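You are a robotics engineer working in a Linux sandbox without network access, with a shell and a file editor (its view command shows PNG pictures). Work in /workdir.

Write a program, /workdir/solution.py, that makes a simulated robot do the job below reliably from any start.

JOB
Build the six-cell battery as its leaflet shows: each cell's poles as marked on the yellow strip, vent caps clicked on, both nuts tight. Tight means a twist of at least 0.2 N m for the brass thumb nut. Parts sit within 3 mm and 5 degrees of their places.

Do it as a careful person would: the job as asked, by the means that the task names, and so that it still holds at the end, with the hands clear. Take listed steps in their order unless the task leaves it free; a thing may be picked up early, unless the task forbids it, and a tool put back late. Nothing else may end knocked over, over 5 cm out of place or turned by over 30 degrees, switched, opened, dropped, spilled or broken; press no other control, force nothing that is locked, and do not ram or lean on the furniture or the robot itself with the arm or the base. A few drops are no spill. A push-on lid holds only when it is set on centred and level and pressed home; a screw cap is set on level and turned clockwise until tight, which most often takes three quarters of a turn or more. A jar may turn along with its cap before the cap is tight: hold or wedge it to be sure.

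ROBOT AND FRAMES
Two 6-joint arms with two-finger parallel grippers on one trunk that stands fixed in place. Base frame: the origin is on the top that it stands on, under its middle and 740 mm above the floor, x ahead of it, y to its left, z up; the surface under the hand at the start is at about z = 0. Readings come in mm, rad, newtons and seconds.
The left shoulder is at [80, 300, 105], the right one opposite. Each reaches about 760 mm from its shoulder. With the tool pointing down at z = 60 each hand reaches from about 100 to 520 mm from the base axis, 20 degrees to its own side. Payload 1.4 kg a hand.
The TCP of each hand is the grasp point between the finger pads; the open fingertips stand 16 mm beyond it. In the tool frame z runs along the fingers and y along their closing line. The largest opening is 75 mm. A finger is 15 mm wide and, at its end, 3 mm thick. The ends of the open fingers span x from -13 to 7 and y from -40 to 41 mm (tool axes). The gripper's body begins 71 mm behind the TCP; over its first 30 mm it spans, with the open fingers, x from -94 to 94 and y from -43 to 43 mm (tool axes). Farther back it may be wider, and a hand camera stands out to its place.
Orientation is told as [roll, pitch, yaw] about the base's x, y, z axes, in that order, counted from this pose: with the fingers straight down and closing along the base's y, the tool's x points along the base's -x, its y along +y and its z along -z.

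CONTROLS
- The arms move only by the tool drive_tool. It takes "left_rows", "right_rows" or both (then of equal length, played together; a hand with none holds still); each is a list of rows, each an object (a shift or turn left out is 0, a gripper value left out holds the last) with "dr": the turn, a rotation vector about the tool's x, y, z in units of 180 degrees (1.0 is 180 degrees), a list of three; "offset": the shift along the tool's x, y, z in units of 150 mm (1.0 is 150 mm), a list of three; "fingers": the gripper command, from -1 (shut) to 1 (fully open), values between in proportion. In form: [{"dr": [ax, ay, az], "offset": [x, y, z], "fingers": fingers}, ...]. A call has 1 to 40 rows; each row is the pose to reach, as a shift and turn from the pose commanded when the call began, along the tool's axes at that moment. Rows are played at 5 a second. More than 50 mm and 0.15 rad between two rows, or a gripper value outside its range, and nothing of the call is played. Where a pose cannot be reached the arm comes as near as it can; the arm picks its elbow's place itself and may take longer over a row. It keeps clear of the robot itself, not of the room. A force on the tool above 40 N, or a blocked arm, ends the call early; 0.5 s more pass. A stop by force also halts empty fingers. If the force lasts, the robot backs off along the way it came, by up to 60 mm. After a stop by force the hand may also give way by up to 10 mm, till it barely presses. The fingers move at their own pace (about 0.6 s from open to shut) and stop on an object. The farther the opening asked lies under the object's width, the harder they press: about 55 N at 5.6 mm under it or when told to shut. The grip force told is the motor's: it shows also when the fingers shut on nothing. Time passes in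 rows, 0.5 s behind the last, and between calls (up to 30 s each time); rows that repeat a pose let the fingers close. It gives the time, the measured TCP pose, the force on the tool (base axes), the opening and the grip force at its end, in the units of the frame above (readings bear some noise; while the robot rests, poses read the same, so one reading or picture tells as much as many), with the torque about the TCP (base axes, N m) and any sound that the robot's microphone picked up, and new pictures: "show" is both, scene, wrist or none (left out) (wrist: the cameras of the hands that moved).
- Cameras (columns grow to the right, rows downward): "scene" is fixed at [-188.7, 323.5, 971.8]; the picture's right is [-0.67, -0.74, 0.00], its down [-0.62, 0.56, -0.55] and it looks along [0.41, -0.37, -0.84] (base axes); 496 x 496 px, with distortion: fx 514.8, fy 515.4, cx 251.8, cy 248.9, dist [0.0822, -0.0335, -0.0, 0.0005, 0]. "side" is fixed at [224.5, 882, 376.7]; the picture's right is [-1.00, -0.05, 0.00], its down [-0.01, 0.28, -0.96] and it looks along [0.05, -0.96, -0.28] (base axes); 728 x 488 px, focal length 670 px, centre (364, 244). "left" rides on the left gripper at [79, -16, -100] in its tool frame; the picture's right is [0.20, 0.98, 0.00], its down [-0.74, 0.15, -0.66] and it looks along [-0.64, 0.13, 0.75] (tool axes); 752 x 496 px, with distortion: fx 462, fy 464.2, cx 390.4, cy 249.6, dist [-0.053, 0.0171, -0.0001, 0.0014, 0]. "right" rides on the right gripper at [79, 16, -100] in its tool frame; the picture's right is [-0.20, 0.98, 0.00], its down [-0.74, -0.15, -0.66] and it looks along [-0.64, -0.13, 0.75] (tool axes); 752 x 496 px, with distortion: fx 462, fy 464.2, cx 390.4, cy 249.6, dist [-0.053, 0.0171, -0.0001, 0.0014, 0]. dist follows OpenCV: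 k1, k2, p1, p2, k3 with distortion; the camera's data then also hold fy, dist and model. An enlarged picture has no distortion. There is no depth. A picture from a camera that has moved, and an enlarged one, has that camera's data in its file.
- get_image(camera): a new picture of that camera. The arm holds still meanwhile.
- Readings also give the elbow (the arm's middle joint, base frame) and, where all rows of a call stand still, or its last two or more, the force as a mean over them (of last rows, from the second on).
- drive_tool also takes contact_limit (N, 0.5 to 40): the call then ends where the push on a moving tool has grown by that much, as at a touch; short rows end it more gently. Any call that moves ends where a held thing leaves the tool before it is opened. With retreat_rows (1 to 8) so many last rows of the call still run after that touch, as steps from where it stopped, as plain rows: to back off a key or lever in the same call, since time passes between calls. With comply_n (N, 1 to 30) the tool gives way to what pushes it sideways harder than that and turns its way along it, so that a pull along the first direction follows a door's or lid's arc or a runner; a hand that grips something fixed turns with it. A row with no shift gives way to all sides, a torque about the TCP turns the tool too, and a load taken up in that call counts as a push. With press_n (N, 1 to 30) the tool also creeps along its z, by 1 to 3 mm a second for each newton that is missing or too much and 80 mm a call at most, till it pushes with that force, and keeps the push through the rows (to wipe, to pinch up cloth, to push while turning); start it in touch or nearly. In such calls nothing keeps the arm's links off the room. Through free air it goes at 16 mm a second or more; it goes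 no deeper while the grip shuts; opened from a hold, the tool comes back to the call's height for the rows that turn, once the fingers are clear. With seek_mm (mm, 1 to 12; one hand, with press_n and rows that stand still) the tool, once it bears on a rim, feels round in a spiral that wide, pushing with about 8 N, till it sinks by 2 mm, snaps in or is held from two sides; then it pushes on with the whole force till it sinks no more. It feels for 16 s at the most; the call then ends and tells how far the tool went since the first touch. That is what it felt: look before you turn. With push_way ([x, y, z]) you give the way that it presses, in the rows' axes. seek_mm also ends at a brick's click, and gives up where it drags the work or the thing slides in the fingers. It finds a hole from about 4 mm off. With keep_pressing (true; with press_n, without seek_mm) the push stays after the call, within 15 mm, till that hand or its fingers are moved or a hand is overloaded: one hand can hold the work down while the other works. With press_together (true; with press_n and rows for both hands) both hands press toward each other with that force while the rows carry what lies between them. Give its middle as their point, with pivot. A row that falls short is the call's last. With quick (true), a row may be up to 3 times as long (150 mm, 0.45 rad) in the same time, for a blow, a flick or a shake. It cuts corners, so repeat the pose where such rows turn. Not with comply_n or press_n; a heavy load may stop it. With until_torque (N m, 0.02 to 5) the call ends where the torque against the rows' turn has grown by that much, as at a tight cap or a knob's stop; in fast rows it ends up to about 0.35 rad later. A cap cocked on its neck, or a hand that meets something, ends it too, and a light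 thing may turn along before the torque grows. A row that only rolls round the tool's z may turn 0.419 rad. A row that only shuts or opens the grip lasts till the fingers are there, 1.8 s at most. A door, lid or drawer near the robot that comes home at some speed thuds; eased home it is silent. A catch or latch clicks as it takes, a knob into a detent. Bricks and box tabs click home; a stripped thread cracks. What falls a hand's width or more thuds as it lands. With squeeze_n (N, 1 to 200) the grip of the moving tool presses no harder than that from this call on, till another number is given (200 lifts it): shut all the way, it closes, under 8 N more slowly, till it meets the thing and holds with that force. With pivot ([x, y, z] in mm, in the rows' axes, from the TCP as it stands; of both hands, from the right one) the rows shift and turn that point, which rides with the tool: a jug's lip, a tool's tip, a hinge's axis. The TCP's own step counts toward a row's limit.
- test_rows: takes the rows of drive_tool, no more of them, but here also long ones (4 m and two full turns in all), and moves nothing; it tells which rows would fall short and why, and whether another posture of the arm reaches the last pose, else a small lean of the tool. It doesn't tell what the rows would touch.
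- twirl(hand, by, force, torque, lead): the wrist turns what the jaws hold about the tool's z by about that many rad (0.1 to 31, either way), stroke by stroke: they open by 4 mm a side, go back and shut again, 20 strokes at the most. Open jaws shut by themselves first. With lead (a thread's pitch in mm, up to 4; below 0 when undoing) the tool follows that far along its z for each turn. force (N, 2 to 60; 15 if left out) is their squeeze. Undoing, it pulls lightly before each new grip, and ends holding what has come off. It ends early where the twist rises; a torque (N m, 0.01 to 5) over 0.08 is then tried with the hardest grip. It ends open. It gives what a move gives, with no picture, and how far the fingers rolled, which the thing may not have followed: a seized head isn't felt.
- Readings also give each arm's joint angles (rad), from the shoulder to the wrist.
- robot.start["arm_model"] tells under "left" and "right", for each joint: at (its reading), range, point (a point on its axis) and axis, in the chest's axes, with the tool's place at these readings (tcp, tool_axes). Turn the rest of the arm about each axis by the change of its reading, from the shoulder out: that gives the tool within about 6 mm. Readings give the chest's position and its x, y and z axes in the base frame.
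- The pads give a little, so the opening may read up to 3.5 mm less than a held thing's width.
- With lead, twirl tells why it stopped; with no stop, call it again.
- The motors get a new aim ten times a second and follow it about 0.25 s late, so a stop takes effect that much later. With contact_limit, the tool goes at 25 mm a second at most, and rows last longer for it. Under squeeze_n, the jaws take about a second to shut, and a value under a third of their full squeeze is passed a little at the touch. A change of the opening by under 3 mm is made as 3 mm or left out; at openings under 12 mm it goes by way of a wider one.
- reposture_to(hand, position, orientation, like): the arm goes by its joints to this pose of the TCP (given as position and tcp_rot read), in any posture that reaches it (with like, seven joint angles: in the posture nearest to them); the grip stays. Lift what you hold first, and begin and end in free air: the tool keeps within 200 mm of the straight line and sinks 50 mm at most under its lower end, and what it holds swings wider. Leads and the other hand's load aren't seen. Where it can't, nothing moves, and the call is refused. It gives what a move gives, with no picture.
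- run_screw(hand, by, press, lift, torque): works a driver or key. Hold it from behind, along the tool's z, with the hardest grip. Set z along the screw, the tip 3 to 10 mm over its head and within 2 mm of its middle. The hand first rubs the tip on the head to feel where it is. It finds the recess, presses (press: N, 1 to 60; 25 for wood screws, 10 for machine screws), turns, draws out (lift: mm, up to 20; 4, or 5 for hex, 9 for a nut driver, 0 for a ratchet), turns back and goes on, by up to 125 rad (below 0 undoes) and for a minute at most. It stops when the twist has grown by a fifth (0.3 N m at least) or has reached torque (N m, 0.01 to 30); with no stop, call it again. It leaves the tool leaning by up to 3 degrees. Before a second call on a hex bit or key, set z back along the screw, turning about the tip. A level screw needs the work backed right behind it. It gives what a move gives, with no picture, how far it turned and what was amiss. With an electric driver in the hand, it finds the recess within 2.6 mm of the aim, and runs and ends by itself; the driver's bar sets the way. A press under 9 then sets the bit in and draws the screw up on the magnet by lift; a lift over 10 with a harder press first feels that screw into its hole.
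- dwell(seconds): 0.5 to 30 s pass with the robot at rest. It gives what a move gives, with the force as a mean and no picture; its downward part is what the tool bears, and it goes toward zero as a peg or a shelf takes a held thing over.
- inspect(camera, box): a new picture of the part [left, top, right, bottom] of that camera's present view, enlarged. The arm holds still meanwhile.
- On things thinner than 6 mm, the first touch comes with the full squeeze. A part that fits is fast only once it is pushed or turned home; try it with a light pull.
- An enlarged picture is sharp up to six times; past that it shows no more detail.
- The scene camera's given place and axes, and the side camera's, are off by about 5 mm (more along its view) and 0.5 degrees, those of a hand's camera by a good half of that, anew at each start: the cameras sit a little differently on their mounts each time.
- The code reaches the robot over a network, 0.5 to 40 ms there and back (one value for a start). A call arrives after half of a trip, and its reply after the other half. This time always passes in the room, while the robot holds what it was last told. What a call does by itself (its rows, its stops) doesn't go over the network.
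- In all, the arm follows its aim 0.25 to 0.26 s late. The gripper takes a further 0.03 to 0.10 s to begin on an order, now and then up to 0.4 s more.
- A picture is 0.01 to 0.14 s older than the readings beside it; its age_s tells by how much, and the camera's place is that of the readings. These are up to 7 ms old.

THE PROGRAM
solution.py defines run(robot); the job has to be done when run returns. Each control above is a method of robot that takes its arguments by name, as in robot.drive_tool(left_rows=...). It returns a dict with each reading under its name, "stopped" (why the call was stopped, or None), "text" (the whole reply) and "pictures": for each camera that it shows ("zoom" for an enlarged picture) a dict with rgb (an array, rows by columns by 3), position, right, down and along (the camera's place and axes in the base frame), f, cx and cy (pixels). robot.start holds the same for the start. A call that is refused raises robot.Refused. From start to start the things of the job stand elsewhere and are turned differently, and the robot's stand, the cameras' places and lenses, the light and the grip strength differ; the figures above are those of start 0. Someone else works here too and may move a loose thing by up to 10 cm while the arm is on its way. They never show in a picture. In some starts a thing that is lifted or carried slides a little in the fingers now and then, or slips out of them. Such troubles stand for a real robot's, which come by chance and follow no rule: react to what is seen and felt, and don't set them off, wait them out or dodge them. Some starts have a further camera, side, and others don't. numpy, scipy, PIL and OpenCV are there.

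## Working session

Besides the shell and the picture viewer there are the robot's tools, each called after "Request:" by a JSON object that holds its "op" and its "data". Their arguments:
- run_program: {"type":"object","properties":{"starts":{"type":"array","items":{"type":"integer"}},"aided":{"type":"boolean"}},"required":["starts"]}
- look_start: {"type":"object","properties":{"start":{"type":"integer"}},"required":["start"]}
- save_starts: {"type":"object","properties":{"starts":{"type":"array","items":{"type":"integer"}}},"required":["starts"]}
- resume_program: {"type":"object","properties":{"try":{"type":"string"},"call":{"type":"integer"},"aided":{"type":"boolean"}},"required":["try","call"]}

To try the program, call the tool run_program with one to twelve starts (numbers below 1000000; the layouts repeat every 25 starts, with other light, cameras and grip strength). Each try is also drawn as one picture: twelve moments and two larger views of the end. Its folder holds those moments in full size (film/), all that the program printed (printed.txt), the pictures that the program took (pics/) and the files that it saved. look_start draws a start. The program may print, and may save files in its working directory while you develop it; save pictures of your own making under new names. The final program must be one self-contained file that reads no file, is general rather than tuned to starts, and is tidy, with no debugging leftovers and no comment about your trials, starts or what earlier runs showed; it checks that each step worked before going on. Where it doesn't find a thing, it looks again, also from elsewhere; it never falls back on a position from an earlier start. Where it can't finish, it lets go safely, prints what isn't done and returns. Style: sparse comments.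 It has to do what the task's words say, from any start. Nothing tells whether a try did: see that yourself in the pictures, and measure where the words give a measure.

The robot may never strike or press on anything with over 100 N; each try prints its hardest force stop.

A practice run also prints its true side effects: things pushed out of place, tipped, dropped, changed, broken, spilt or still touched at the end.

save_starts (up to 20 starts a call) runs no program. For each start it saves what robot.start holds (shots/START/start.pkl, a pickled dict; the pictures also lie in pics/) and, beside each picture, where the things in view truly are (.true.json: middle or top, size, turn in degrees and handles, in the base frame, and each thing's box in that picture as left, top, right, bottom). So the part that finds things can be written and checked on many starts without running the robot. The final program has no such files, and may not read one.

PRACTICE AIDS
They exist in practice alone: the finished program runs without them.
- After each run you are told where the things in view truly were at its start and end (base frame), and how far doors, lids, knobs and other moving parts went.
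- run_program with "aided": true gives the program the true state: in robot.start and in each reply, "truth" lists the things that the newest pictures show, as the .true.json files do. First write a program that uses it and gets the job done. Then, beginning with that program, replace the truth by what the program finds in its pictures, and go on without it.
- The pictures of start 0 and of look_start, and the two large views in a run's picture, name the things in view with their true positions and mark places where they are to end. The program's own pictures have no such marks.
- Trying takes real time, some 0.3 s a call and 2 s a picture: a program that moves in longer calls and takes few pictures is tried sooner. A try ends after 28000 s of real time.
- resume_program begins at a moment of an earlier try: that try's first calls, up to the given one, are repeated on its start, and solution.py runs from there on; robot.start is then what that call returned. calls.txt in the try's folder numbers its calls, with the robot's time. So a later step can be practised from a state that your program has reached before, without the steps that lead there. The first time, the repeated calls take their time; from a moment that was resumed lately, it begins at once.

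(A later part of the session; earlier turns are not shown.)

```bash
cd /workdir; cat src/85_plan.py
```

```text
# ---------------------------------------------------------------- ways to hold a part

class Grips:
    """The tool's poses in a part's frame: by closing line (degrees, width, height) and by lean about that line.

    The height is the fingertips' on a part that stands, and the pad's on one that has fallen."""
    # By kind: turns that leave the part alike, the rise that frees the fingers, and the height to lift it by.
    SIZES = dict(cell=(1, 38, 120), cap=(12, 13, 60), link=(2, 17, 65), cover=(2, 20, 70), nut=(12, 12, 60))

    def __init__(self, kind, lines, tilts=(-45, -30, -15, 0, 10, 20, 28, 34, 39, 43), pad=(0.5, 0, 10), fallen=False, slants=(0,)):
        (turns, self.clear, self.top), self.kind, self.pad, found = self.SIZES[kind], kind, np.array(pad), []
        self.turns = np.array([flat(0, 0, 2 * np.pi * k / turns) for k in range(turns)])
        hand = np.vstack([hand_balls(1), hand_balls(-1)])
        for (yaw, width, height), tilt, slant in itertools.product(lines, tilts, slants):
            T = pose(R=spin(2, yaw * DEG) @ spin(0, slant * DEG) @ spin(1, -tilt * DEG) @ DOWN) @ pose(-self.pad)
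            T[2, 3] += height - (0 if fallen else move(T, FINGER_LINE)[:, 2].min())
            if (box_gaps(move(T, hand[:, :3]), SHAPES[kind].hull) > hand[:, 3] + 3).all():
                found.append((T, width + abs(slant) / 8, 0.0 if fallen else 0.7 * ((tilt - 5) / 30) ** 2, tilt))
        self.poses, self.widths, self.costs, self.tilts = map(np.array, zip(*found))


CELL_LINES, ALL_ROUND = [(0, 52), (90, 32), (180, 52), (270, 32)], np.arange(-180, 180, 7.5)
GRIPS = dict(cell=Grips('cell', [(*line, 68) for line in CELL_LINES], range(-45, 61, 15), (-2, 0, 2)),
             cap=Grips('cap', [(0, 16, 3.5)]),
             link=Grips('link', [(0, 14, 7), (90, 24, 7)]),
             cover=Grips('cover', [(0, 15, 21)], range(-50, 41, 10)),
             nut=Grips('nut', [(0, 25.6, 5)]))
# For tight corners: the closing line slants, and the part squares itself between the fingers.
ASKEW = dict(cell=Grips('cell', [(*line, 68) for line in CELL_LINES], range(-45, 61, 15), (-2, 0, 2), slants=(-18, -9, 9, 18)),
             cap=Grips('cap', [(0, 16, 5)], slants=(-24, -12, 12, 24)),
             link=Grips('link', [(0, 14, 7), (90, 24, 9)], slants=(-24, -12, 12, 24)),
             cover=Grips('cover', [(0, 15, 23)], range(-50, 41, 10), slants=(-16, -8, 8, 16)),
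             nut=Grips('nut', [(0, 25.6, 6.5)], slants=(-18, -9, 9, 18)))
RIGHTING = dict(cell=Grips('cell', [(*line, z) for line in CELL_LINES for z in (76, 48, 20)], range(-120, 121, 15), (0, 0, 7), True),
                cap=Grips('cap', [(0, 16, 8)], ALL_ROUND, (0.5, 0, 12.5), True),
                link=Grips('link', [(0, 14, 14), (90, 24, 15), (90, 58, 2)], ALL_ROUND, (0.5, 0, 12.5), True),
                cover=Grips('cover', [(0, 15, 32)], range(-60, 61, 15), fallen=True),
                nut=Grips('nut', [(0, 25.6, 9.5)], ALL_ROUND, (0.5, 0, 12.5), True))


COVER_SEAT = FLOOR + COLLAR + LINK_TOP
NUT_SEAT, THREAD_START, THREAD_PITCH, NUT_OPENING = COVER_SEAT + PLATE, 5.5, 1.0, 42.0
# The height over its place at which a part first meets what takes it. A nut's place is where the thread begins.
ENTRY = dict(cell=RIM - FLOOR, cap=NOZZLE - LID, link=POST_TOP - COLLAR, cover=STUD_TOP - COVER_SEAT,
             nut=STUD_TOP - NUT_SEAT - THREAD_START)


class Place:
    def __init__(self, kind, name, holder, T, pockets=()):
        self.kind, self.name, self.holder, self.T, self.pockets = kind, name, holder, T, pockets
        self.entry, self.part, self.tight, self.rest = ENTRY[kind] * (holder is not None), None, False, T

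    def base(self):
        return self.holder.part if isinstance(self.holder, Place) else self.holder

    def where(self):
        T = self.T if self.holder is None else self.base().where() @ self.T
        if self.pockets:
            a, b = (move(p.part.where(), (0, self.T[1, 3] * p.T[1, 1], COLLAR)) for p in self.pockets)
            T = pose((a + b) / 2, square(np.c_[unit(b - a), np.cross(T[:3, 2], unit(b - a)), T[:3, 2]]))
        return T

class Planner:
    TWISTS = np.array([flat(0, 0, a * DEG) for a in range(360, -361, -5)])
    # Tilts from which a part that is let go rights itself.
    TILTS = dict(cell=(0, 10), cap=(0, 10, 20), nut=(0, 10, 18), link=(0, 10, 22), cover=(0,))

    def __init__(self, rig):
        self.arms, self.world, self.space = rig.arms, rig.world, rig.space
        self.spare, self.askew, self.barred = 8.0, False, []

    def rises(self, kind, entry):
        exact = max(entry, GRIPS[kind].clear) + 4
        return np.r_[0, exact / 2, exact, np.linspace(exact, GRIPS[kind].top, 4)[1:]]

    def rate(self, arm, grips, Ts, entry=0.0, skip=None, wanted=True):
        """Costs of holding a part and lifting it, by its pose and by grip. A part in the hand has only the grip that it is in."""
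        kind, shape, rises, held = grips.kind, SHAPES[grips.kind], self.rises(grips.kind, entry), skip and skip is arm.held
        poses, widths = (inv(skip.T)[None], np.array([arm.width])) if held else (grips.poses, grips.widths)
        costs, spare, least = np.full((len(Ts), len(poses)), np.inf), *((8, -3.5) if held else (self.spare, self.spare / 2 - 4))
        tools = Ts[:, None] @ poses
        room, slant = arm.solve(tools)[1], abs(tools[..., 2, 1])
        rolled = 13 * DEG * (kind == 'cover' and entry > 0)
        s, g = np.nonzero((room > (0.036 if held else 0.06) - rolled) & (slant < 0.72) & (tools[..., 2, 2] < -0.2) & wanted)
        if len(s):
            Q, leans = arm.column(Ts[s], poses[g], rises)
            ok = (leans[:, 2] <= rolled) & (leans.max(1) < (24 if kind == 'cell' else 50) * DEG) & (abs(np.diff(Q, axis=1)).max((1, 2)) < 0.8)
            s, g, Q, leans = s[ok], g[ok], Q[ok], leans[ok]
        if len(s):
            bulk = shape.bulk - 7 * np.sign(np.round(shape.bulk - shape.middle)) * (grips is RIGHTING[kind])
            load = carry(np.linalg.inv(poses[g]), bulk)[:, None]
            load = np.where((rises > entry + 3)[:, None, None], load, -arm.chain.TIP * 0.8).reshape(Q.size // 6, -1, 3)
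            gaps = self.space.gaps(arm, Q.reshape(-1, 6), np.repeat(widths[g] + spare, len(rises)), load, skip)
            gaps = gaps.reshape(len(s), len(rises), -1).min(1)
            cost = (3 * np.exp(-gaps / 5) + 4 * np.maximum(1 - gaps, 0)).sum(1) + 6 * slant[s, g]
            cost += 6 * np.exp(-arm.chain.room(Q[:, 2]) / 0.06) + 3 * np.exp(-np.maximum(room[s, g], 0) / 0.1)
            cost += (leans.max(1) / (15 if kind == 'cell' else 50) + leans[:, 2] / 3) / DEG
            end_low = abs((arm.where(Q[:, 2]) @ np.linalg.inv(poses[g]))[:, 2, 0]) * shape.hi[0] * (rolled > 0)
            costs[s, g] = np.where((gaps.min(1) > least) & (end_low < 3), cost + end_low, np.inf)
        if kind == 'nut' and entry:
            costs += sum(np.minimum(np.roll(costs, k, 0), 12) / (1 + k) for k in (1, 2, 3)) / 2
        return costs

    def grips(self, part):
        return (RIGHTING if part.fallen() else ASKEW if self.askew else GRIPS)[part.kind]

    def at_part(self, arm, part):
        """After failures with a part the costs are stirred, so that other grips get their turn."""
        grips = self.grips(part)
        costs = self.rate(arm, grips, part.where() @ grips.turns, self.sunk(part), part) + grips.costs
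        return costs + part.failures * np.random.default_rng([part.failures, arm.side + 1]).uniform(1, 3, costs.shape[1])

    def sunk(self, part):
        """How deep a loose part may sit on or in another one."""
        return ENTRY[part.kind] * (part.where()[2, 3] > 5 and not part.fallen())

    def at_place(self, arm, place, part=None):
        grips = GRIPS[place.kind]
        return self.rate(arm, grips, place.where() @ grips.turns, place.entry, part)

    def sweep(self, arm, T, grasp, nut):
        """Joint angles for turning a nut clockwise from +360 to -360 degrees, and which of them the arm can take."""
        Q, room = arm.solve(T @ self.TWISTS @ grasp)
        free = room > 0.05
        if free.any():
            free[free] = self.space.gaps(arm, Q[free], NUT_OPENING, skip=nut).min(1) > 1
        free[1:] &= ~free[:-1] | (abs(np.diff(Q, axis=0)).max(1) < 0.3)
        return Q, free

    def stroke(self, nut, T):
        """The arm, and the tool's poses about a nut at T, for the longest turn that can be made in one grip."""
        grips, ways = GRIPS['nut'], []
        for arm in self.arms:
            for grasp, cost in zip(grips.poses, grips.costs):
                free = self.sweep(arm, T, grasp, nut)[1]
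                for a, b in np.nonzero(np.diff(np.r_[0, free, 0]))[0].reshape(-1, 2):
                    starts = [i for i in range(a, min(b - 5, a + 6)) if self.open_above(arm, T @ self.TWISTS[i], grasp, nut)]
                    if starts:
                        poses = self.TWISTS[starts[0]:min(b, starts[0] + 34)] @ grasp
                        ways.append((len(poses) - 3 * cost + (abs(arm.q - arm.rest).max() > 0.1), arm, poses))
        if not ways:
            raise Trouble('no way to turn a nut')
        return max(ways, key=lambda way: way[0])[1:]

    def open_above(self, arm, T, grasp, nut):
        Q, leans = arm.column(T[None], grasp[None], np.array([0, 12, 24, 45.0]))
        return leans[0, 2] == 0 and np.isfinite(leans).all() and self.space.gaps(arm, Q[0], NUT_OPENING, skip=nut).min() > 1

    def spots(self, part, count):
        """Free points of the table for setting a part down, the handiest first."""
        floor, radius = self.world.floor, norm(part.shape.hi[:2])
        bare = cv2.distanceTransform(np.uint8((floor.votes > 0) | (floor.near(part, 25) & (part.holder is None))), cv2.DIST_L2, 5) * floor.STEP
        P = floor.grid[(bare > min(radius, 35) + 10) & (floor.grid[..., 0] > 110) & floor.inside(100)]
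        free = np.min([box_gaps(move(inv(t.where()), P + 3 * Z), t.shape.hull) for t in self.world.shown() if t is not part], 0)
        reach = np.max([norm(P - arm.chain.base) for arm in self.arms], 0)
        cost = np.where(free > min(radius, 30) + 18, reach / 60 + 40 / np.maximum(free - min(radius, 30), 1) + (free < 60), np.inf)
        found, cost = [], cost + np.maximum(220 - norm(P), 0) / 25
        for p in self.barred:
            cost += 10 * (norm(P - p) < 70)
        while len(found) < count and np.isfinite(cost).any():
            found.append(P[cost.argmin()])
            cost[norm(P - found[-1]) < 35 + 3 * len(found)] = np.inf
        return found

    def stands(self, part, p, upright, tilts=(0,)):
        """Ways to let a part go at p, upright or else lying: its poses, those that it then settles in, and their costs."""
        kind, rng = part.kind, np.random.default_rng([part.moves, part.failures, int(norm(p))])
        yaws = rng.uniform(0, np.pi) + np.arange(8) * np.pi / 4
        ways = [(part.shape.laid(axis, deg + tilt), part.shape.laid(axis, deg), abs(tilt) / 8)
                for deg in ([0] if upright else FALLEN[kind][1]) for tilt in tilts for axis in FALLEN[kind][0][:4 if deg or tilt else 1]]
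        ways = [(flat(*p[:2], yaw) @ T, flat(*p[:2], yaw) @ rest, cost) for T, rest, cost in ways for yaw in yaws]
        Ts, rests, costs = map(np.array, zip(*ways))
        P = carry(rests, part.shape.bulk).reshape(-1, 3)
        for thing in self.world.shown():
            if thing is not part and norm(thing.middle() - p) < thing.shape.size + 2 * part.shape.size + 15:
                costs[box_gaps(move(inv(thing.where()), P), thing.shape.hull).reshape(len(Ts), -1).min(1) < 15] = np.inf
        return Ts, rests, costs

    def there(self, arm, part, grips, Ts, costs, wanted=True):
        """Costs of setting a part down, by pose and by grip."""
        turns = grips.turns[:1]
        if part is arm.held and len(grips.turns) > 1:
            across = grips.turns[:, :3, :3] @ part.T[1, :3]
            turns = grips.turns if len(grips.turns) == 2 else grips.turns[abs(across[:, 1]) > 0.96]
        elif len(grips.turns) > 1:
            turns = grips.turns[::len(grips.turns) // 2]
        wanted = np.repeat(np.isfinite(costs), len(turns))[:, None] & wanted
        rated = self.rate(arm, grips, (Ts[:, None] @ turns).reshape(-1, 4, 4), 0.0, part, wanted)
        return rated.reshape(len(Ts), len(turns), -1).min(1) + costs[:, None]

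    def ends(self, places):
        """What each grip costs at the best of these places. A steep one hides a cell's pocket from the hand's camera."""
        costs = {arm: [self.at_place(arm, place).min(0) + 5 * (GRIPS[place.kind].tilts > 45) for place in places] for arm in self.arms}
        return {arm: np.min(costs[arm] or [0], 0) for arm in self.arms}

    def afterward(self, part, T, ends):
        """What it costs to go on with a part that has been set down at T."""
        grips, costs = (RIGHTING if lean(T) > 0.1 else GRIPS)[part.kind], [np.inf]
        held = {arm: arm.held for arm in self.arms}
        for arm in self.arms:
            arm.held = None
            if lean(T) > 0.1:
                first = self.rate(arm, grips, T @ grips.turns, skip=part).min(0)
                Ts, _, extra = self.stands(part, move(T, part.shape.middle), True, self.TILTS[part.kind])
                costs.append((first + self.there(arm, part, grips, Ts, extra, np.isfinite(first))).min() + 10)
            elif np.isfinite(ends[arm]).any():
                costs.append((self.rate(arm, grips, T @ grips.turns, skip=part).min(0) + grips.costs + ends[arm]).min())
            arm.held = held[arm]
        return min(costs)

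    def relay(self, arm, part, first, ends, limit=np.inf):
        """The best spot for setting a part down and taking it anew: the whole cost, the spot, and each grip's cost there."""
        best, grips, odd = (limit, None, None), self.grips(part), part.fallen() or part is arm.held
        for upright in (True, False)[:1 + odd]:
            tilts = (0,) if not odd else self.TILTS[part.kind] if upright else (0, 10)
            for p in self.spots(part, 12 if odd else 8):
                Ts, rests, costs = self.stands(part, p, upright, tilts)
                there = self.there(arm, part, grips, Ts, costs, np.isfinite(first))
                sums = (first + there).min(1) + 4 + 3 * part.moves
                for i in np.argsort(sums)[:4 if upright else 2]:
                    if sums[i] + (1 if upright else 14) < best[0]:
                        spot = Place(part.kind, 'a free spot', None, Ts[i])
                        spot.rest = rests[i]
                        cost = sums[i] + min(self.afterward(part, rests[i], ends), 60 + 9 * lean(rests[i]) if odd else np.inf)
                        best = min(best, (cost, spot, there[i]), key=lambda way: way[0])
            if best[0] < 45:
                break
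        return best

    def choose(self, parts, places):
        """The next move: its cost, an arm, a part, the places it may go to, and what each grip costs from there on."""
        idle, ends = {arm: 0.7 * (abs(arm.q - arm.rest).max() < 0.1) for arm in self.arms}, self.ends(places * (not self.askew))
        picks = {(arm, part): self.at_part(arm, part).min(0) + idle[arm] for arm in self.arms for part in parts}
        keys = sorted((key for key in picks if np.isfinite(picks[key]).any()), key=lambda key: picks[key].min())
        standing, fallen = ([key for key in keys if key[1].fallen() == down] for down in (False, True))
        ways = [((picks[arm, part] + ends[arm]).min(), arm, part, places, ends[arm]) for arm, part in standing]
        best = min(ways, key=lambda way: way[0], default=(np.inf,) * 5)
        for arm, part in fallen[:3] + standing[:2]:
            urgent = 20 * part.fallen()
            if best[0] + urgent > 9:
                cost, spot, there = self.relay(arm, part, picks[arm, part], ends, best[0] + urgent)
                best = (cost - urgent, arm, part, [spot], there) if spot else best
        return best
```

```bash
cd /workdir; cat src/90_job.py
```

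```text
# ---------------------------------------------------------------- the job

def allow(mm, up, tilt, yaw):
    return np.array([mm, mm, up, tilt * DEG, tilt * DEG, yaw * DEG])


class Job:
    # How near a part must be over its place before it goes down.
    AIM = dict(cell=allow(1.2, 2.5, 1.5, 2), cap=allow(0.6, 1.5, 2.5, 30), link=allow(0.8, 1.5, 2.5, 2),
               cover=allow(0.8, 2, 1, 0.35), nut=allow(0.5, 1.5, 2, 30))

    # Where else to aim if it doesn't go in: mm along and across the line of sight, and degrees. For the rest, and for the cover.
    TRIES = ([(0, 0, 0), (1.5, 0, 0), (-1.5, 0, 0), (0, 1.2, 0), (0, -1.2, 0), (3, 0, 0), (-3, 0, 0)],
             [(0, 0, 0), (0, 0, 0), (0, 0, 0.7), (0, 0, -0.7), (2, 0, 0), (-2, 0, 0), (0, 2, 0), (0, -2, 0)])

    # Twists (N m) as read, with the joints' friction: from where a nut bears, and where it is well tight.
    SNUG, TIGHT = 0.18, 0.5

    def __init__(self, robot):
        self.rig = Rig(robot)
        self.world, self.space, self.belief = self.rig.world, self.rig.space, self.rig.belief
        self.planner, self.steps, self.rounds = Planner(self.rig), [], []
        self.part, self.shaken, self.doubt, self.whole = None, False, False, set()

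    def lay_out(self):
        """The leaflet's steps. The carrier's frame has the strip at -y and pocket 1 at -x."""
        rig, world = self.rig, self.world
        if not rig.explore(lambda: world.all('carrier')):
            raise Trouble('the carrier is not to be found')
        carrier = world.all('carrier')[0]
        for _ in range(3):
            side = int(world.strip < 0)
            if abs(world.strip) > 5 and (abs(world.marks[side]) > 2).sum() >= 3:
                break
            out = carrier.where()[:3, 1] * (2 * side - 1)
            marks = move(carrier.where(), np.outer(np.arange(6) - 2.5, PITCH * X) + 25 * Z) + 32 * out
            rig.view_from_above(rig.arms, marks, np.ones(6), out)
        if not world.strip:
            raise Trouble('the yellow strip was not seen')
        side = int(world.strip < 0)
        red_first = (world.marks[side] * (-1) ** np.arange(6)).sum() * (1 - 2 * side) >= 0
        carrier.become(carrier.guess() @ flat(0, 0, np.pi * side))
        pockets = [Place('cell', f'cell {i + 1}', carrier, flat((i - 2.5) * PITCH, 0, np.pi * ((i % 2 == 0) != red_first), FLOOR)) for i in range(6)]
        caps = [Place('cap', f'vent cap {i + 1}', pocket, pose(LID * Z)) for i, pocket in enumerate(pockets)]
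        links = [Place('link', f'link {i + 1}-{i + 2}', carrier, flat((i - 2) * PITCH, POST * (-1) ** i, 0, FLOOR + COLLAR), pockets[i:i + 2])
                 for i in range(5)]
        cover = Place('cover', 'the cover', carrier, pose(COVER_SEAT * Z))
        nuts = [Place('nut', f'thumb nut {i + 1}', carrier, pose((x, 0, NUT_SEAT + THREAD_START))) for i, x in enumerate((-STUD, STUD))]
        self.steps = [pockets[::2], pockets[1::2], caps, links[::2], links[1::2], [cover], nuts]
        # One nut run home alone would tip the cover, so the other is brought down to it first.
        self.rounds = [(nuts[0], 0.6), (nuts[1], None), (nuts[0], None), (nuts[1], None)]

    def line(self, arm, T, grasp, rises):
        Q, leans = arm.column(T[None], grasp[None], np.asarray(rises, float))
        if np.isinf(leans).any():
            raise Trouble(f'out of the {arm.name} arm\'s reach')
        return Q[0]

    def rise(self, arm, T, height, speed=0.6):
        """Straight up from here, or leaning about T where reach runs out, as far as the robot's own body allows."""
        Q, leans = arm.column(T[None], (inv(T) @ arm.where())[None], np.linspace(0, height, 12)[1:])
        Q = np.vstack([arm.q, Q[np.isfinite(leans)]])
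        gaps = arm.own_gaps(Q, *arm.balls(Q, arm.width))
        Q = Q[1:np.argmin(np.r_[gaps > min(gaps[0], 0) - 4, False])]
        if len(Q):
            self.rig.glide(arm, Q, speed)

    def sight(self, arm, T, grasp, height, point):
        """Takes the hand over T, set back as far as its camera needs to have the point in view."""
        back, shares, shifts = unit((T @ grasp)[:3, 0] * (1, 1, 0)), np.array([1, 0.8, 0.6]), (0, 25, 50, 80, 120)
        ways = np.array(list(itertools.product(shifts, shares)))
        Q, leans = arm.column(np.array([pose(k * back) @ T for k in shifts]), grasp, shares * height)
        Q, leans = Q.reshape(-1, 6), leans.ravel()
        eyes = arm.where(Q) @ arm.mount.T
        P = ((point - eyes[:, :3, 3])[:, None] @ eyes[:, :3, :3])[:, 0]
        gaps = self.space.gaps(arm, Q, max(arm.opening, arm.width * bool(arm.held)), arm.held and move(arm.held.T, arm.held.shape.bulk))
        cost = 30 * np.maximum(-0.3 - P[:, 1] / P[:, 2], 0) + ways @ (0.01, -3) + 30 * np.exp(-gaps.min(1) / 4) + leans
        cost[leans > (22 * DEG if arm.held and arm.held.kind == 'cell' else 1)] += 50
        self.rig.travel(arm, Q[cost.argmin()])

    def take(self, arm, part, later):
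        rig, grips, kind = self.rig, self.planner.grips(part), part.kind
        rises, choice = self.planner.rises(kind, self.planner.sunk(part)), None
        for attempt in range(5):
            costs = self.planner.at_part(arm, part) + later
            if choice is not None and costs[choice] < costs.min() + 2 and part.fit and norm(part.where()[:3, 3] - T[:3, 3]) < 15:
                break
            choice = np.unravel_index(costs.argmin(), costs.shape)
            if np.isinf(costs[choice]):
                raise Trouble(f'no way to take the {kind} as it now lies')
            turned, grasp, width = grips.turns[choice[0]], grips.poses[choice[1]], grips.widths[choice[1]]
            T = part.where() @ turned
            arm.opening = min(width + 22, 75)
            self.sight(arm, T, grasp, rises[2] + 45 - 15 * (attempt % 2), move(T, part.shape.key))
            rig.look(arm, part)
            if part.lost or self.planner.grips(part) is not grips:
                raise Trouble(f'the {kind} does not lie as it did')
        else:
            if not part.fit and (part.sightings < 4 or part.failures > 1):
                self.world.forget(part)
            raise Trouble(f'the {kind} was not seen well')
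        Q = self.line(arm, part.where() @ turned, grasp, rises)
        spares = np.array([22, 16, 11, self.planner.spare])
        gaps = np.array([self.space.gaps(arm, Q, width + spare, skip=part)[:, 2:].min() for spare in spares])
        spare = spares[np.argmax(np.minimum(gaps, spares / 2) + 0.01 * spares)]
        arm.opening, room = min(width + spare, 75), np.clip(min(gaps[spares == spare][0], spare / 2) / 3, 1, 2.5)
        rig.travel(arm, Q[2], 0.6)
        if part not in rig.look(arm, part, most=4, seek=False):
            raise Trouble(f'the {kind} is not under the hand')
        T = part.where() @ turned
        rig.settle(arm, pose(rises[2] * Z) @ T @ grasp, grips.pad, allow(room, 5, 4, 4), 5)
        rig.glide(arm, self.line(arm, T, grasp, rises[1::-1]), 0.3)
        if not rig.settle(arm, T @ grasp, grips.pad, allow(1.8, 1.3, 3, 3 if kind != 'cover' else 1.5) * (1, 1, 1, 1, 1, 9 if len(grips.turns) > 2 and not part.fallen() else 1), 6):
            if norm(move(arm.where(), grips.pad) - move(T @ grasp, grips.pad)) > 4:
                raise Trouble(f'the fingers did not get round the {kind}')
        rig.shut(arm)
        if not width - 4.5 - 3 * self.planner.askew < arm.width < width + 2.5:
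            raise Trouble(f'the fingers missed the {kind}')
        self.hold(arm, part)
        self.rise(arm, arm.held.where(), grips.top)
        rig.look(arm, part, most=3)

    def hold(self, arm, part):
        """The part now rides with the hand, squared and centred between the fingers."""
        floor = self.world.floor
        floor.votes[floor.near(part, 15) & (not self.planner.sunk(part))] = 2
        part.pass_to(arm)
        arm.held, arm.gripped = part, arm.width
        self.unsettle(part, *(2, 8) if self.planner.askew else (1, 2))
        pinch = part.shape.key[2] * Z
        across = part.T[1, :3]
        axes = [Z] if len(GRIPS[part.kind].turns) > 2 else [Z, np.eye(3)[abs(across[:2]).argmin()]]
        rows = [np.r_[across, np.cross(pinch, across)]] + [np.r_[0, 0, 0, np.cross(axis, across)] for axis in axes]
        misses = np.r_[-move(part.T, pinch)[1], -(axes @ across)]
        self.belief.measure(Guess(None, rows @ part.A), misses, [0.3, 0.01, 0.01][:len(rows)])

    def unsettle(self, part, mm, deg):
        A = adjoint(pose(part.shape.key[2] * Z))
        part.loosen(A @ spread(mm, deg) @ A.T)

    def offset(self, part, seat):
        """How far a part is from its seat: sideways and upward (mm), tilt and turn (degrees)."""
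        T = inv(seat) @ part.where()
        count = len(GRIPS[part.kind].turns)
        return norm(T[:2, 3]), T[2, 3], lean(T) / DEG, abs(wrap(yaw_of(T) * count)) / count / DEG * (count < 3)

    def watch(self, arm, part, place):
        """Looks at a part and at what it goes onto."""
        near = [p.part for p in place.pockets] + [place.base()] * (place.base() is not None)
        good = self.rig.look(arm, part, *near, most=3 + len(near), seek=False)
        if part.kind == 'nut' and place.holder and part is arm.held:
            self.rig.overlook(move(place.where(), [0 * Z]), part, place.base(), detail=2.6, seek=False)
        placed = lambda: any(t.kind == 'carrier' or isinstance(t.holder, Thing) for t in good)
        if place.holder and (part.kind == 'cover' or not placed()):
            carrier = self.steps[0][0].holder
            good += self.rig.overlook(move(carrier.where(), carrier.shape.bulk), part, carrier, detail=1.3, seek=False)
            if carrier.lost or not (placed() or part.kind == 'cover'):
                raise Trouble(f'the place of {place.name} is not where it was')
        return part in good

    def put(self, arm, places):
        rig, part = self.rig, arm.held
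        kind, grips = part.kind, GRIPS[part.kind]
        costs = {place: self.planner.at_place(arm, place, part)[:, 0] for place in places}
        place = min(costs, key=lambda p: costs[p].min())
        if np.isinf(costs[place].min()):
            return self.set_down(arm)
        turned, rises = grips.turns[costs[place].argmin()], self.planner.rises(kind, place.entry)
        seat = lambda: place.where() @ turned
        line = lambda heights: self.line(arm, seat(), inv(part.T), heights)
        self.unsettle(part, 0.3, 0.7)
        aside = 70 * seat()[:3, 1] * np.sign(seat()[:3, 1] @ (arm.chain.base - seat()[:3, 3])) * (kind == 'cover' and place.entry > 0)
        self.sight(arm, pose(aside) @ seat(), inv(part.T), rises[-1], move(seat(), place.entry * Z))
        rig.look(arm, part, place.base())
        rig.travel(arm, line(rises)[-1], then=line(np.linspace(rises[-1], place.entry + 8, 8)), speed=0.6)
        self.watch(arm, part, place)
        if place.holder is None:
            rig.glide(arm, line([3, -1]), 0.15, False)
            if self.offset(part, seat())[1] > 7:
                self.planner.barred.append(seat()[:3, 3])
                raise Trouble(f'something keeps the {kind} off the table')
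        else:
            ahead = unit((part.where() - arm.camera().T)[:3, 3] * (1, 1, 0))
            for along, across, twist in self.TRIES[kind == 'cover']:
                shift = pose(along * ahead + across * np.cross(Z, ahead))
                if self.insert(arm, part, place, lambda: shift @ seat() @ flat(0, 0, twist * DEG)):
                    break
                rig.glide(arm, line(np.linspace(self.offset(part, seat())[1], place.entry + 6, 5)[1:]), 0.2)
                self.watch(arm, part, place)
            else:
                raise Trouble(f'{place.name} does not go in')
            self.seated(part, place, seat())
        self.let_go(arm, place.base())
        self.check(arm, part, place, turned)

    def insert(self, arm, part, place, seat):
        rig, within, entry = self.rig, self.AIM[part.kind], place.entry
        height = lambda: self.offset(part, seat())[1]
        drop = np.eye(6)[1] / (norm(seat()[:2, 3] - arm.chain.base[:2]) - arm.chain.OUT)
        for attempt in range(4):
            hover = arm.where(self.line(arm, seat(), inv(part.T), [entry - 1])[0] - 4.5 * drop)
            if attempt and rig.settle(arm, hover, part.T[:3, 3], within, 0):
                break
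            rig.settle(arm, hover, part.T[:3, 3], within)
            self.watch(arm, part, place)
            if self.offset(part, seat())[0] > 20:
                break
        if self.offset(part, seat())[0] > 5:
            raise Trouble(f'{place.name} cannot be brought over its place')
        rig.drive(arm, arm.commands(arm.q + np.linspace(0, height() - entry + 6, 7)[[1, 2, 3, 4, 5, 6, 6], None] * drop))
        for force in (4, 7):
            if height() > entry - 3.5:
                self.press(arm, part, force)
        if part.kind == 'nut':
            return self.start_thread(arm, part, height)
        if height() > entry - 3:
            return False
        if part.kind == 'cap':
            return self.snap(arm, part, height)
        rig.glide(arm, self.line(arm, seat(), inv(part.T), np.linspace(height(), -1.5, 4)[1:]), 0.15, False)
        self.unsettle(part, 0.7, 1.5)
        place.base().loosen(place.base().resting(0.7, 0.3))
        self.watch(arm, part, place)
        _, up, tilt, _ = self.offset(part, seat())
        return up < 3.5 + 0.4 * tilt * (part.kind == 'cover') and tilt < (11 if part.kind == 'cover' else 7)

    def press(self, arm, part, force):
        self.rig.drive(arm, [arm.q + arm.sag(arm.q) + arm.strain(arm.q, -force * Z, part.T[:3, 3])] * 2)

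    def snap(self, arm, part, height):
        for force in range(8, 33, 4):
            self.press(arm, part, force)
            snapped = 'snap' in self.rig.heard
            if snapped or height() < -5:
                break
        self.press(arm, part, 0)
        return snapped

    def twist(self, arm, Q, push, speed):
        Q = arm.paced(Q, speed)
        Q = np.vstack([Q, Q[-1]])
        self.rig.drive(arm, arm.commands(Q) + [arm.strain(q, -push * Z, GRIPS['nut'].pad) for q in Q])

    def start_thread(self, arm, nut, height):
        """Turns the nut to and fro under a light push till it has dropped over the stud's tip."""
        for _ in range(2):
            T = pose(nut.where()[:3, 3])
            Q, free = (a[len(a) // 2:] for a in self.planner.sweep(arm, T, inv(T) @ arm.where(), nut))
            path = Q[:1 + np.argmin(np.r_[free[1:23], 0])]
            self.twist(arm, path, 3, 0.5)
            if height() < 5:
                break
            self.twist(arm, path[::-1], 3, 0.5)
            if height() >= 5:
                break
        return height() < 5

    def seated(self, part, place, seat):
        """A part that has gone home shows where it was in the hand, which betters the aim with the next one."""
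        base = place.base().guess()
        off = (base @ (inv(base.T) @ seat)).inv() @ part.guess()
        self.belief.measure(Guess(None, off.A[:2]), -nudge_of(off.T)[:2], [0.6, 0.6])

    def let_go(self, arm, holder):
        rig, part = self.rig, arm.held
        T = part.where()
        spares = np.array([14, 10, 7, 5])
        gaps = np.array([self.space.gaps(arm, arm.q, arm.gripped + spare + 1.5)[0, 4:].min() for spare in spares])
        part.pass_to(holder)
        arm.held = None
        rig.release(arm, arm.gripped + 1.5 + spares[np.argmax(np.minimum(gaps, spares / 2))])
        self.rise(arm, T, GRIPS[part.kind].clear + 15, 0.3)

    def sits(self, part, place, play=1.0):
        seats = place.where() @ GRIPS[part.kind].turns[:2]
        side, up, tilt, turn = min((self.offset(part, seat) for seat in seats), key=lambda off: off[3])
        return side < 2 * play and abs(up) < (5 if part.kind == 'nut' else 1.6 * play) and max(tilt, turn) < 3.3 * play

    def check(self, arm, part, place, turned):
        """Makes sure that a part that was let go sits as it should, by a second look from elsewhere if need be."""
        rig, grips, seat = self.rig, GRIPS[part.kind], place.where() @ turned
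        if place.holder is None:
            part.restart(place.rest, np.zeros((6, 6)))
            part.loosen(part.resting(3 + 20 * lean(inv(place.T) @ place.rest), 4))
            part.moves += 1
            self.rise(arm, seat, grips.top - grips.clear - 15)
            return rig.look(arm, part)
        home, doubt = inv(part.holder.where()) @ seat, spread((1.2, 1.2, 3.5 if part.kind == 'nut' else 1.2), 2)
        place.part = part
        for look in range(5):
            part.restart(home, doubt * (1, 1, 1, 9, 9)[look])
            if look > 1:
                rig.view_from_above([arm], move(seat, part.shape.bulk), np.ones(len(part.shape.bulk)), wanted=[part])
            seen = bool(part.fit) if look > 1 else self.watch(arm, part, place)
            if not look:
                self.rise(arm, seat, grips.top - grips.clear - 15)
            if seen and self.sits(part, place, 1 + 0.1 * look):
                return
            if part.kind == 'cap' and look:
                return part.restart(home, doubt / 9)
            if seen and look > 2:
                break
        place.part = None
        if seen:
            part.pass_to(None)
        else:
            self.world.forget(part)
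        raise Trouble(f'{place.name} does not sit right')

    def set_down(self, arm):
        places = [place for places in self.steps for place in places if place.kind == arm.held.kind and not place.part]
        spot = self.loosely(lambda: self.planner.relay(arm, arm.held, 0, self.planner.ends(places)))[1]
        if spot is None:
            raise Trouble(f'no spot to set the {arm.held.kind} down on')
        self.put(arm, [spot])

    def loosely(self, plan):
        """The best plan with the usual room for the fingers; if that is poor, with less room or with the hand askew."""
        ways = []
        for manner in ((8.0, False, 0), (4.0, False, 8), (6.0, True, 12), (1.0, False, 40), (1.0, True, 44)):
            if ways and min(ways)[0] < manner[2] + 14:
                break
            self.planner.spare, self.planner.askew = manner[:2]
            way = plan()
            ways.append((way[0] + manner[2], manner, way))
        _, (self.planner.spare, self.planner.askew, _), way = min(ways)
        return way

    def torque(self, arm, nut):
        """The twist (N m) with which the nut resists a clockwise turn, the joints' friction included."""
        return arm.torque[2] + np.cross(arm.where()[:3, 3] - nut.where()[:3, 3], arm.force)[2] / 1000

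    def wring(self, arm, nut, path, torque, near):
        """One stroke, in shorter steps near the seat and in the hardest grip once the nut bears. Returns its last twist."""
        at, end, firm = 0, len(path) - 1, torque > self.SNUG
        self.rig.shut(arm, 200 if firm else 25)
        if not 22 < arm.width < 27.5:
            raise Trouble('the fingers missed a nut')
        last = 0
        while at < end:
            degrees = np.clip((0.9 - last) / 0.2, 1, 4) if firm else 30 if near else 360
            to = min(at + degrees / 5, end)
            Q = between(np.linspace(at, to, 2 + int(to - at)), np.arange(end + 1), path)
            if firm:
                self.rig.drive(arm, arm.commands(Q)[[-1, -1]])
            else:
                self.twist(arm, Q[1:], 1, 0.9)
            at, before, last = to, last, self.torque(arm, nut)
            torque = min((before + last) / 2, last) if firm else min(last, self.TIGHT)
            if torque > self.TIGHT:
                break
            if torque > self.SNUG and not firm and at < end:
                self.rig.shut(arm)
                firm = True
        self.rig.release(arm, NUT_OPENING)
        if torque <= self.TIGHT:
            self.rig.glide(arm, path[::-1])
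        nut.T = nut.T @ pose(-THREAD_PITCH * at / 72 * Z)
        nut.loosen(spread((0, 0, 0.3), 0))
        return torque

    def screw(self, place, level=None):
        """Runs a nut down, stroke by stroke, to that height over the level cover; or else till it is tight."""
        rig, nut, cover = self.rig, place.part, self.steps[-2][0].part
        self.part, height = nut, lambda: nut.T[2, 3] - NUT_SEAT
        nut.restart(pose((place.T[0, 3], 0, nut.T[2, 3])), spread((0.2, 0.2, 1), 0.3))
        arm, poses = self.planner.stroke(nut, place.where() @ pose(-THREAD_START * Z))
        arm.opening = NUT_OPENING
        self.sight(arm, nut.where(), poses[0], 60, nut.where()[:3, 3])
        rig.look(arm, nut, place.base())
        rig.travel(arm, self.line(arm, nut.where(), poses[0], [17])[0], 0.6)
        if not self.watch(arm, nut, place):
            raise Trouble(f'{place.name} is not under the hand')
        rig.glide(arm, self.line(arm, nut.where(), poses[0], [8, 0]), 0.3)
        torque = self.TIGHT * place.tight
        for _ in range(6 + 900 // len(poses)):
            cover.loosen(spread(0.15, 0.05))
            self.watch(arm, nut, place)
            if level is not None and height() < level + 2 * (torque > self.SNUG):
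                break
            rig.settle(arm, nut.where() @ poses[0], GRIPS['nut'].pad, allow(2, 1.5, 3, 6), 3)
            torque = self.wring(arm, nut, arm.solve(nut.where() @ poses)[0], torque, height() < 1.5 or torque > self.SNUG)
            place.tight = torque > self.TIGHT
            if place.tight:
                break
        else:
            raise Trouble(f'{place.name} does not run down')
        self.rise(arm, nut.where(), 50, 0.4)

    def audit(self):
        """Opens again each place whose part has been knocked off it. Returns whether there was one."""
        rig, carrier = self.rig, self.steps[0][0].holder
        places = [place for places in self.steps[3:] for place in places if place.part]
        places = [place for place in places if place.kind == places[-1].kind]
        if places:
            rig.overlook(move(carrier.where(), carrier.shape.bulk), *(place.part for place in places), detail=1.4, seek=False)
        for place in places:
            part = place.part
            part.misses = min(part.misses, 1)
            for _ in range(3):
                if part.misses in (1, 2):
                    part.loosen(spread(0.7, 1))
                    rig.view_from_above(rig.arms, move(part.where(), part.shape.bulk), np.ones(len(part.shape.bulk)), wanted=[part])
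            if part.misses > 2:
                place.part, place.tight = None, False
                self.world.forget(part)
        self.doubt = False
        return not all(place.part for place in places)

    def advance(self):
        """Makes one move toward the first step that isn't done."""
        rig, world, carrier = self.rig, self.world, self.steps[0][0].holder
        places = next((left for places in self.steps if (left := [place for place in places if not place.part])), None)
        if carrier.lost:
            rig.overlook(world.floor.grid[world.floor.near(carrier, 100)])
        for arm in rig.arms:
            if arm.held:
                due = places and places[0].kind == arm.held.kind and not carrier.lost
                return self.put(arm, places) if due and arm.held.failures % 3 < 2 else self.set_down(arm)
        if not carrier.lost and (self.doubt or places and places[0].kind == 'cover') and self.audit():
            return
        if not places:
            self.screw(*self.rounds[0])
            return self.rounds.pop(0)
        kind = places[0].kind
        if not rig.explore(lambda: world.loose(kind) and not carrier.lost):
            raise Trouble(f'no {"carrier" if carrier.lost else kind} is to be found')
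        astray = [part for part in world.loose(kind) if self.planner.sunk(part) and part.failures < 3]
        cost, arm, part, targets, later = self.loosely(lambda: self.planner.choose(astray or world.loose(kind), places))
        if np.isinf(cost):
            for part in world.loose(kind):
                part.failures += 1
                rig.view_from_above(rig.arms, move(part.where(), part.shape.bulk), np.ones(len(part.shape.bulk)), wanted=[part])
            rig.explore(lambda: kind not in world.missing(), 4)
            raise Trouble(f'no {kind} can be brought to its place')
        self.part, self.whole = part, set(FALLEN) - set(world.missing())
        self.take(arm, part, later)
        self.put(arm, targets)

    def recover(self):
        """Gets a working hand clear, and finds out how things stand."""
        rig, world, drop = self.rig, self.world, None
        for arm in rig.arms:
            if arm.held and arm.width < arm.gripped - 4:
                drop = arm.held.middle()
                world.forget(arm.held)
                arm.held = None
            if not arm.held and not arm.opening:
                rig.release(arm, max(arm.width + 12, 40 * (drop is not None)))
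            if abs(arm.q - arm.rest).max() > 0.1:
                T = arm.held.where() if arm.held else arm.where()
                self.rise(arm, T, np.clip(170 - T[2, 3], 10, 70), 0.4)
                rig.look(arm, arm.held)
        if drop is not None:
            P = world.floor.grid[::2, ::2][norm(world.floor.grid[::2, ::2, :2] - drop[:2]) < 130] + 20 * Z
            for _ in range(2):
                rig.view_from_above(rig.arms, P, np.exp(-(norm(P[:, :2] - drop[:2]) / 90) ** 2))
        rig.explore(lambda: not self.whole & set(world.missing()), 12)
        self.shaken, self.doubt, self.whole = False, True, self.whole - set(world.missing())

    def insist(self, step, patience):
        """Repeats a step till it goes through."""
        for left in range(patience, -1, -1):
            try:
                if self.shaken:
                    self.recover()
                return step()
            except Trouble as trouble:
                self.shaken = True
                if not left:
                    raise
                print('Trying again:', trouble)
                if self.part:
                    self.part.failures += 1

    def build(self):
        if not self.steps:
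            self.insist(self.rig.survey, 3)
            self.insist(self.lay_out, 3)
        for _ in range(80):
            if self.rounds:
                self.insist(self.advance, 9)

    def clear(self, arm):
        if arm.held:
            self.set_down(arm)
        self.rig.travel(arm, PARK)

    def finish(self):
        """Sets down what is still held, takes the hands away, and tells what isn't done."""
        for arm in sorted(self.rig.arms, key=lambda arm: not arm.held):
            try:
                self.insist(lambda: self.clear(arm), 3)
            except Trouble as trouble:
                print(f'The {arm.name} hand is not back at rest:', trouble)
        undone = [f'{place.name} is not in place' for places in self.steps for place in places if not place.part]
        undone += [f'{place.name} is not tight' for places in self.steps[-1:] for place in places if not place.tight]
        print('Not done: ' + ('; '.join(undone) or 'the whole job') if undone or not self.steps else 'The battery is built.')


def run(robot):
    job = Job(robot)
    try:
        job.build()
    except Trouble as trouble:
        print('Giving up:', trouble)
    job.finish()
```

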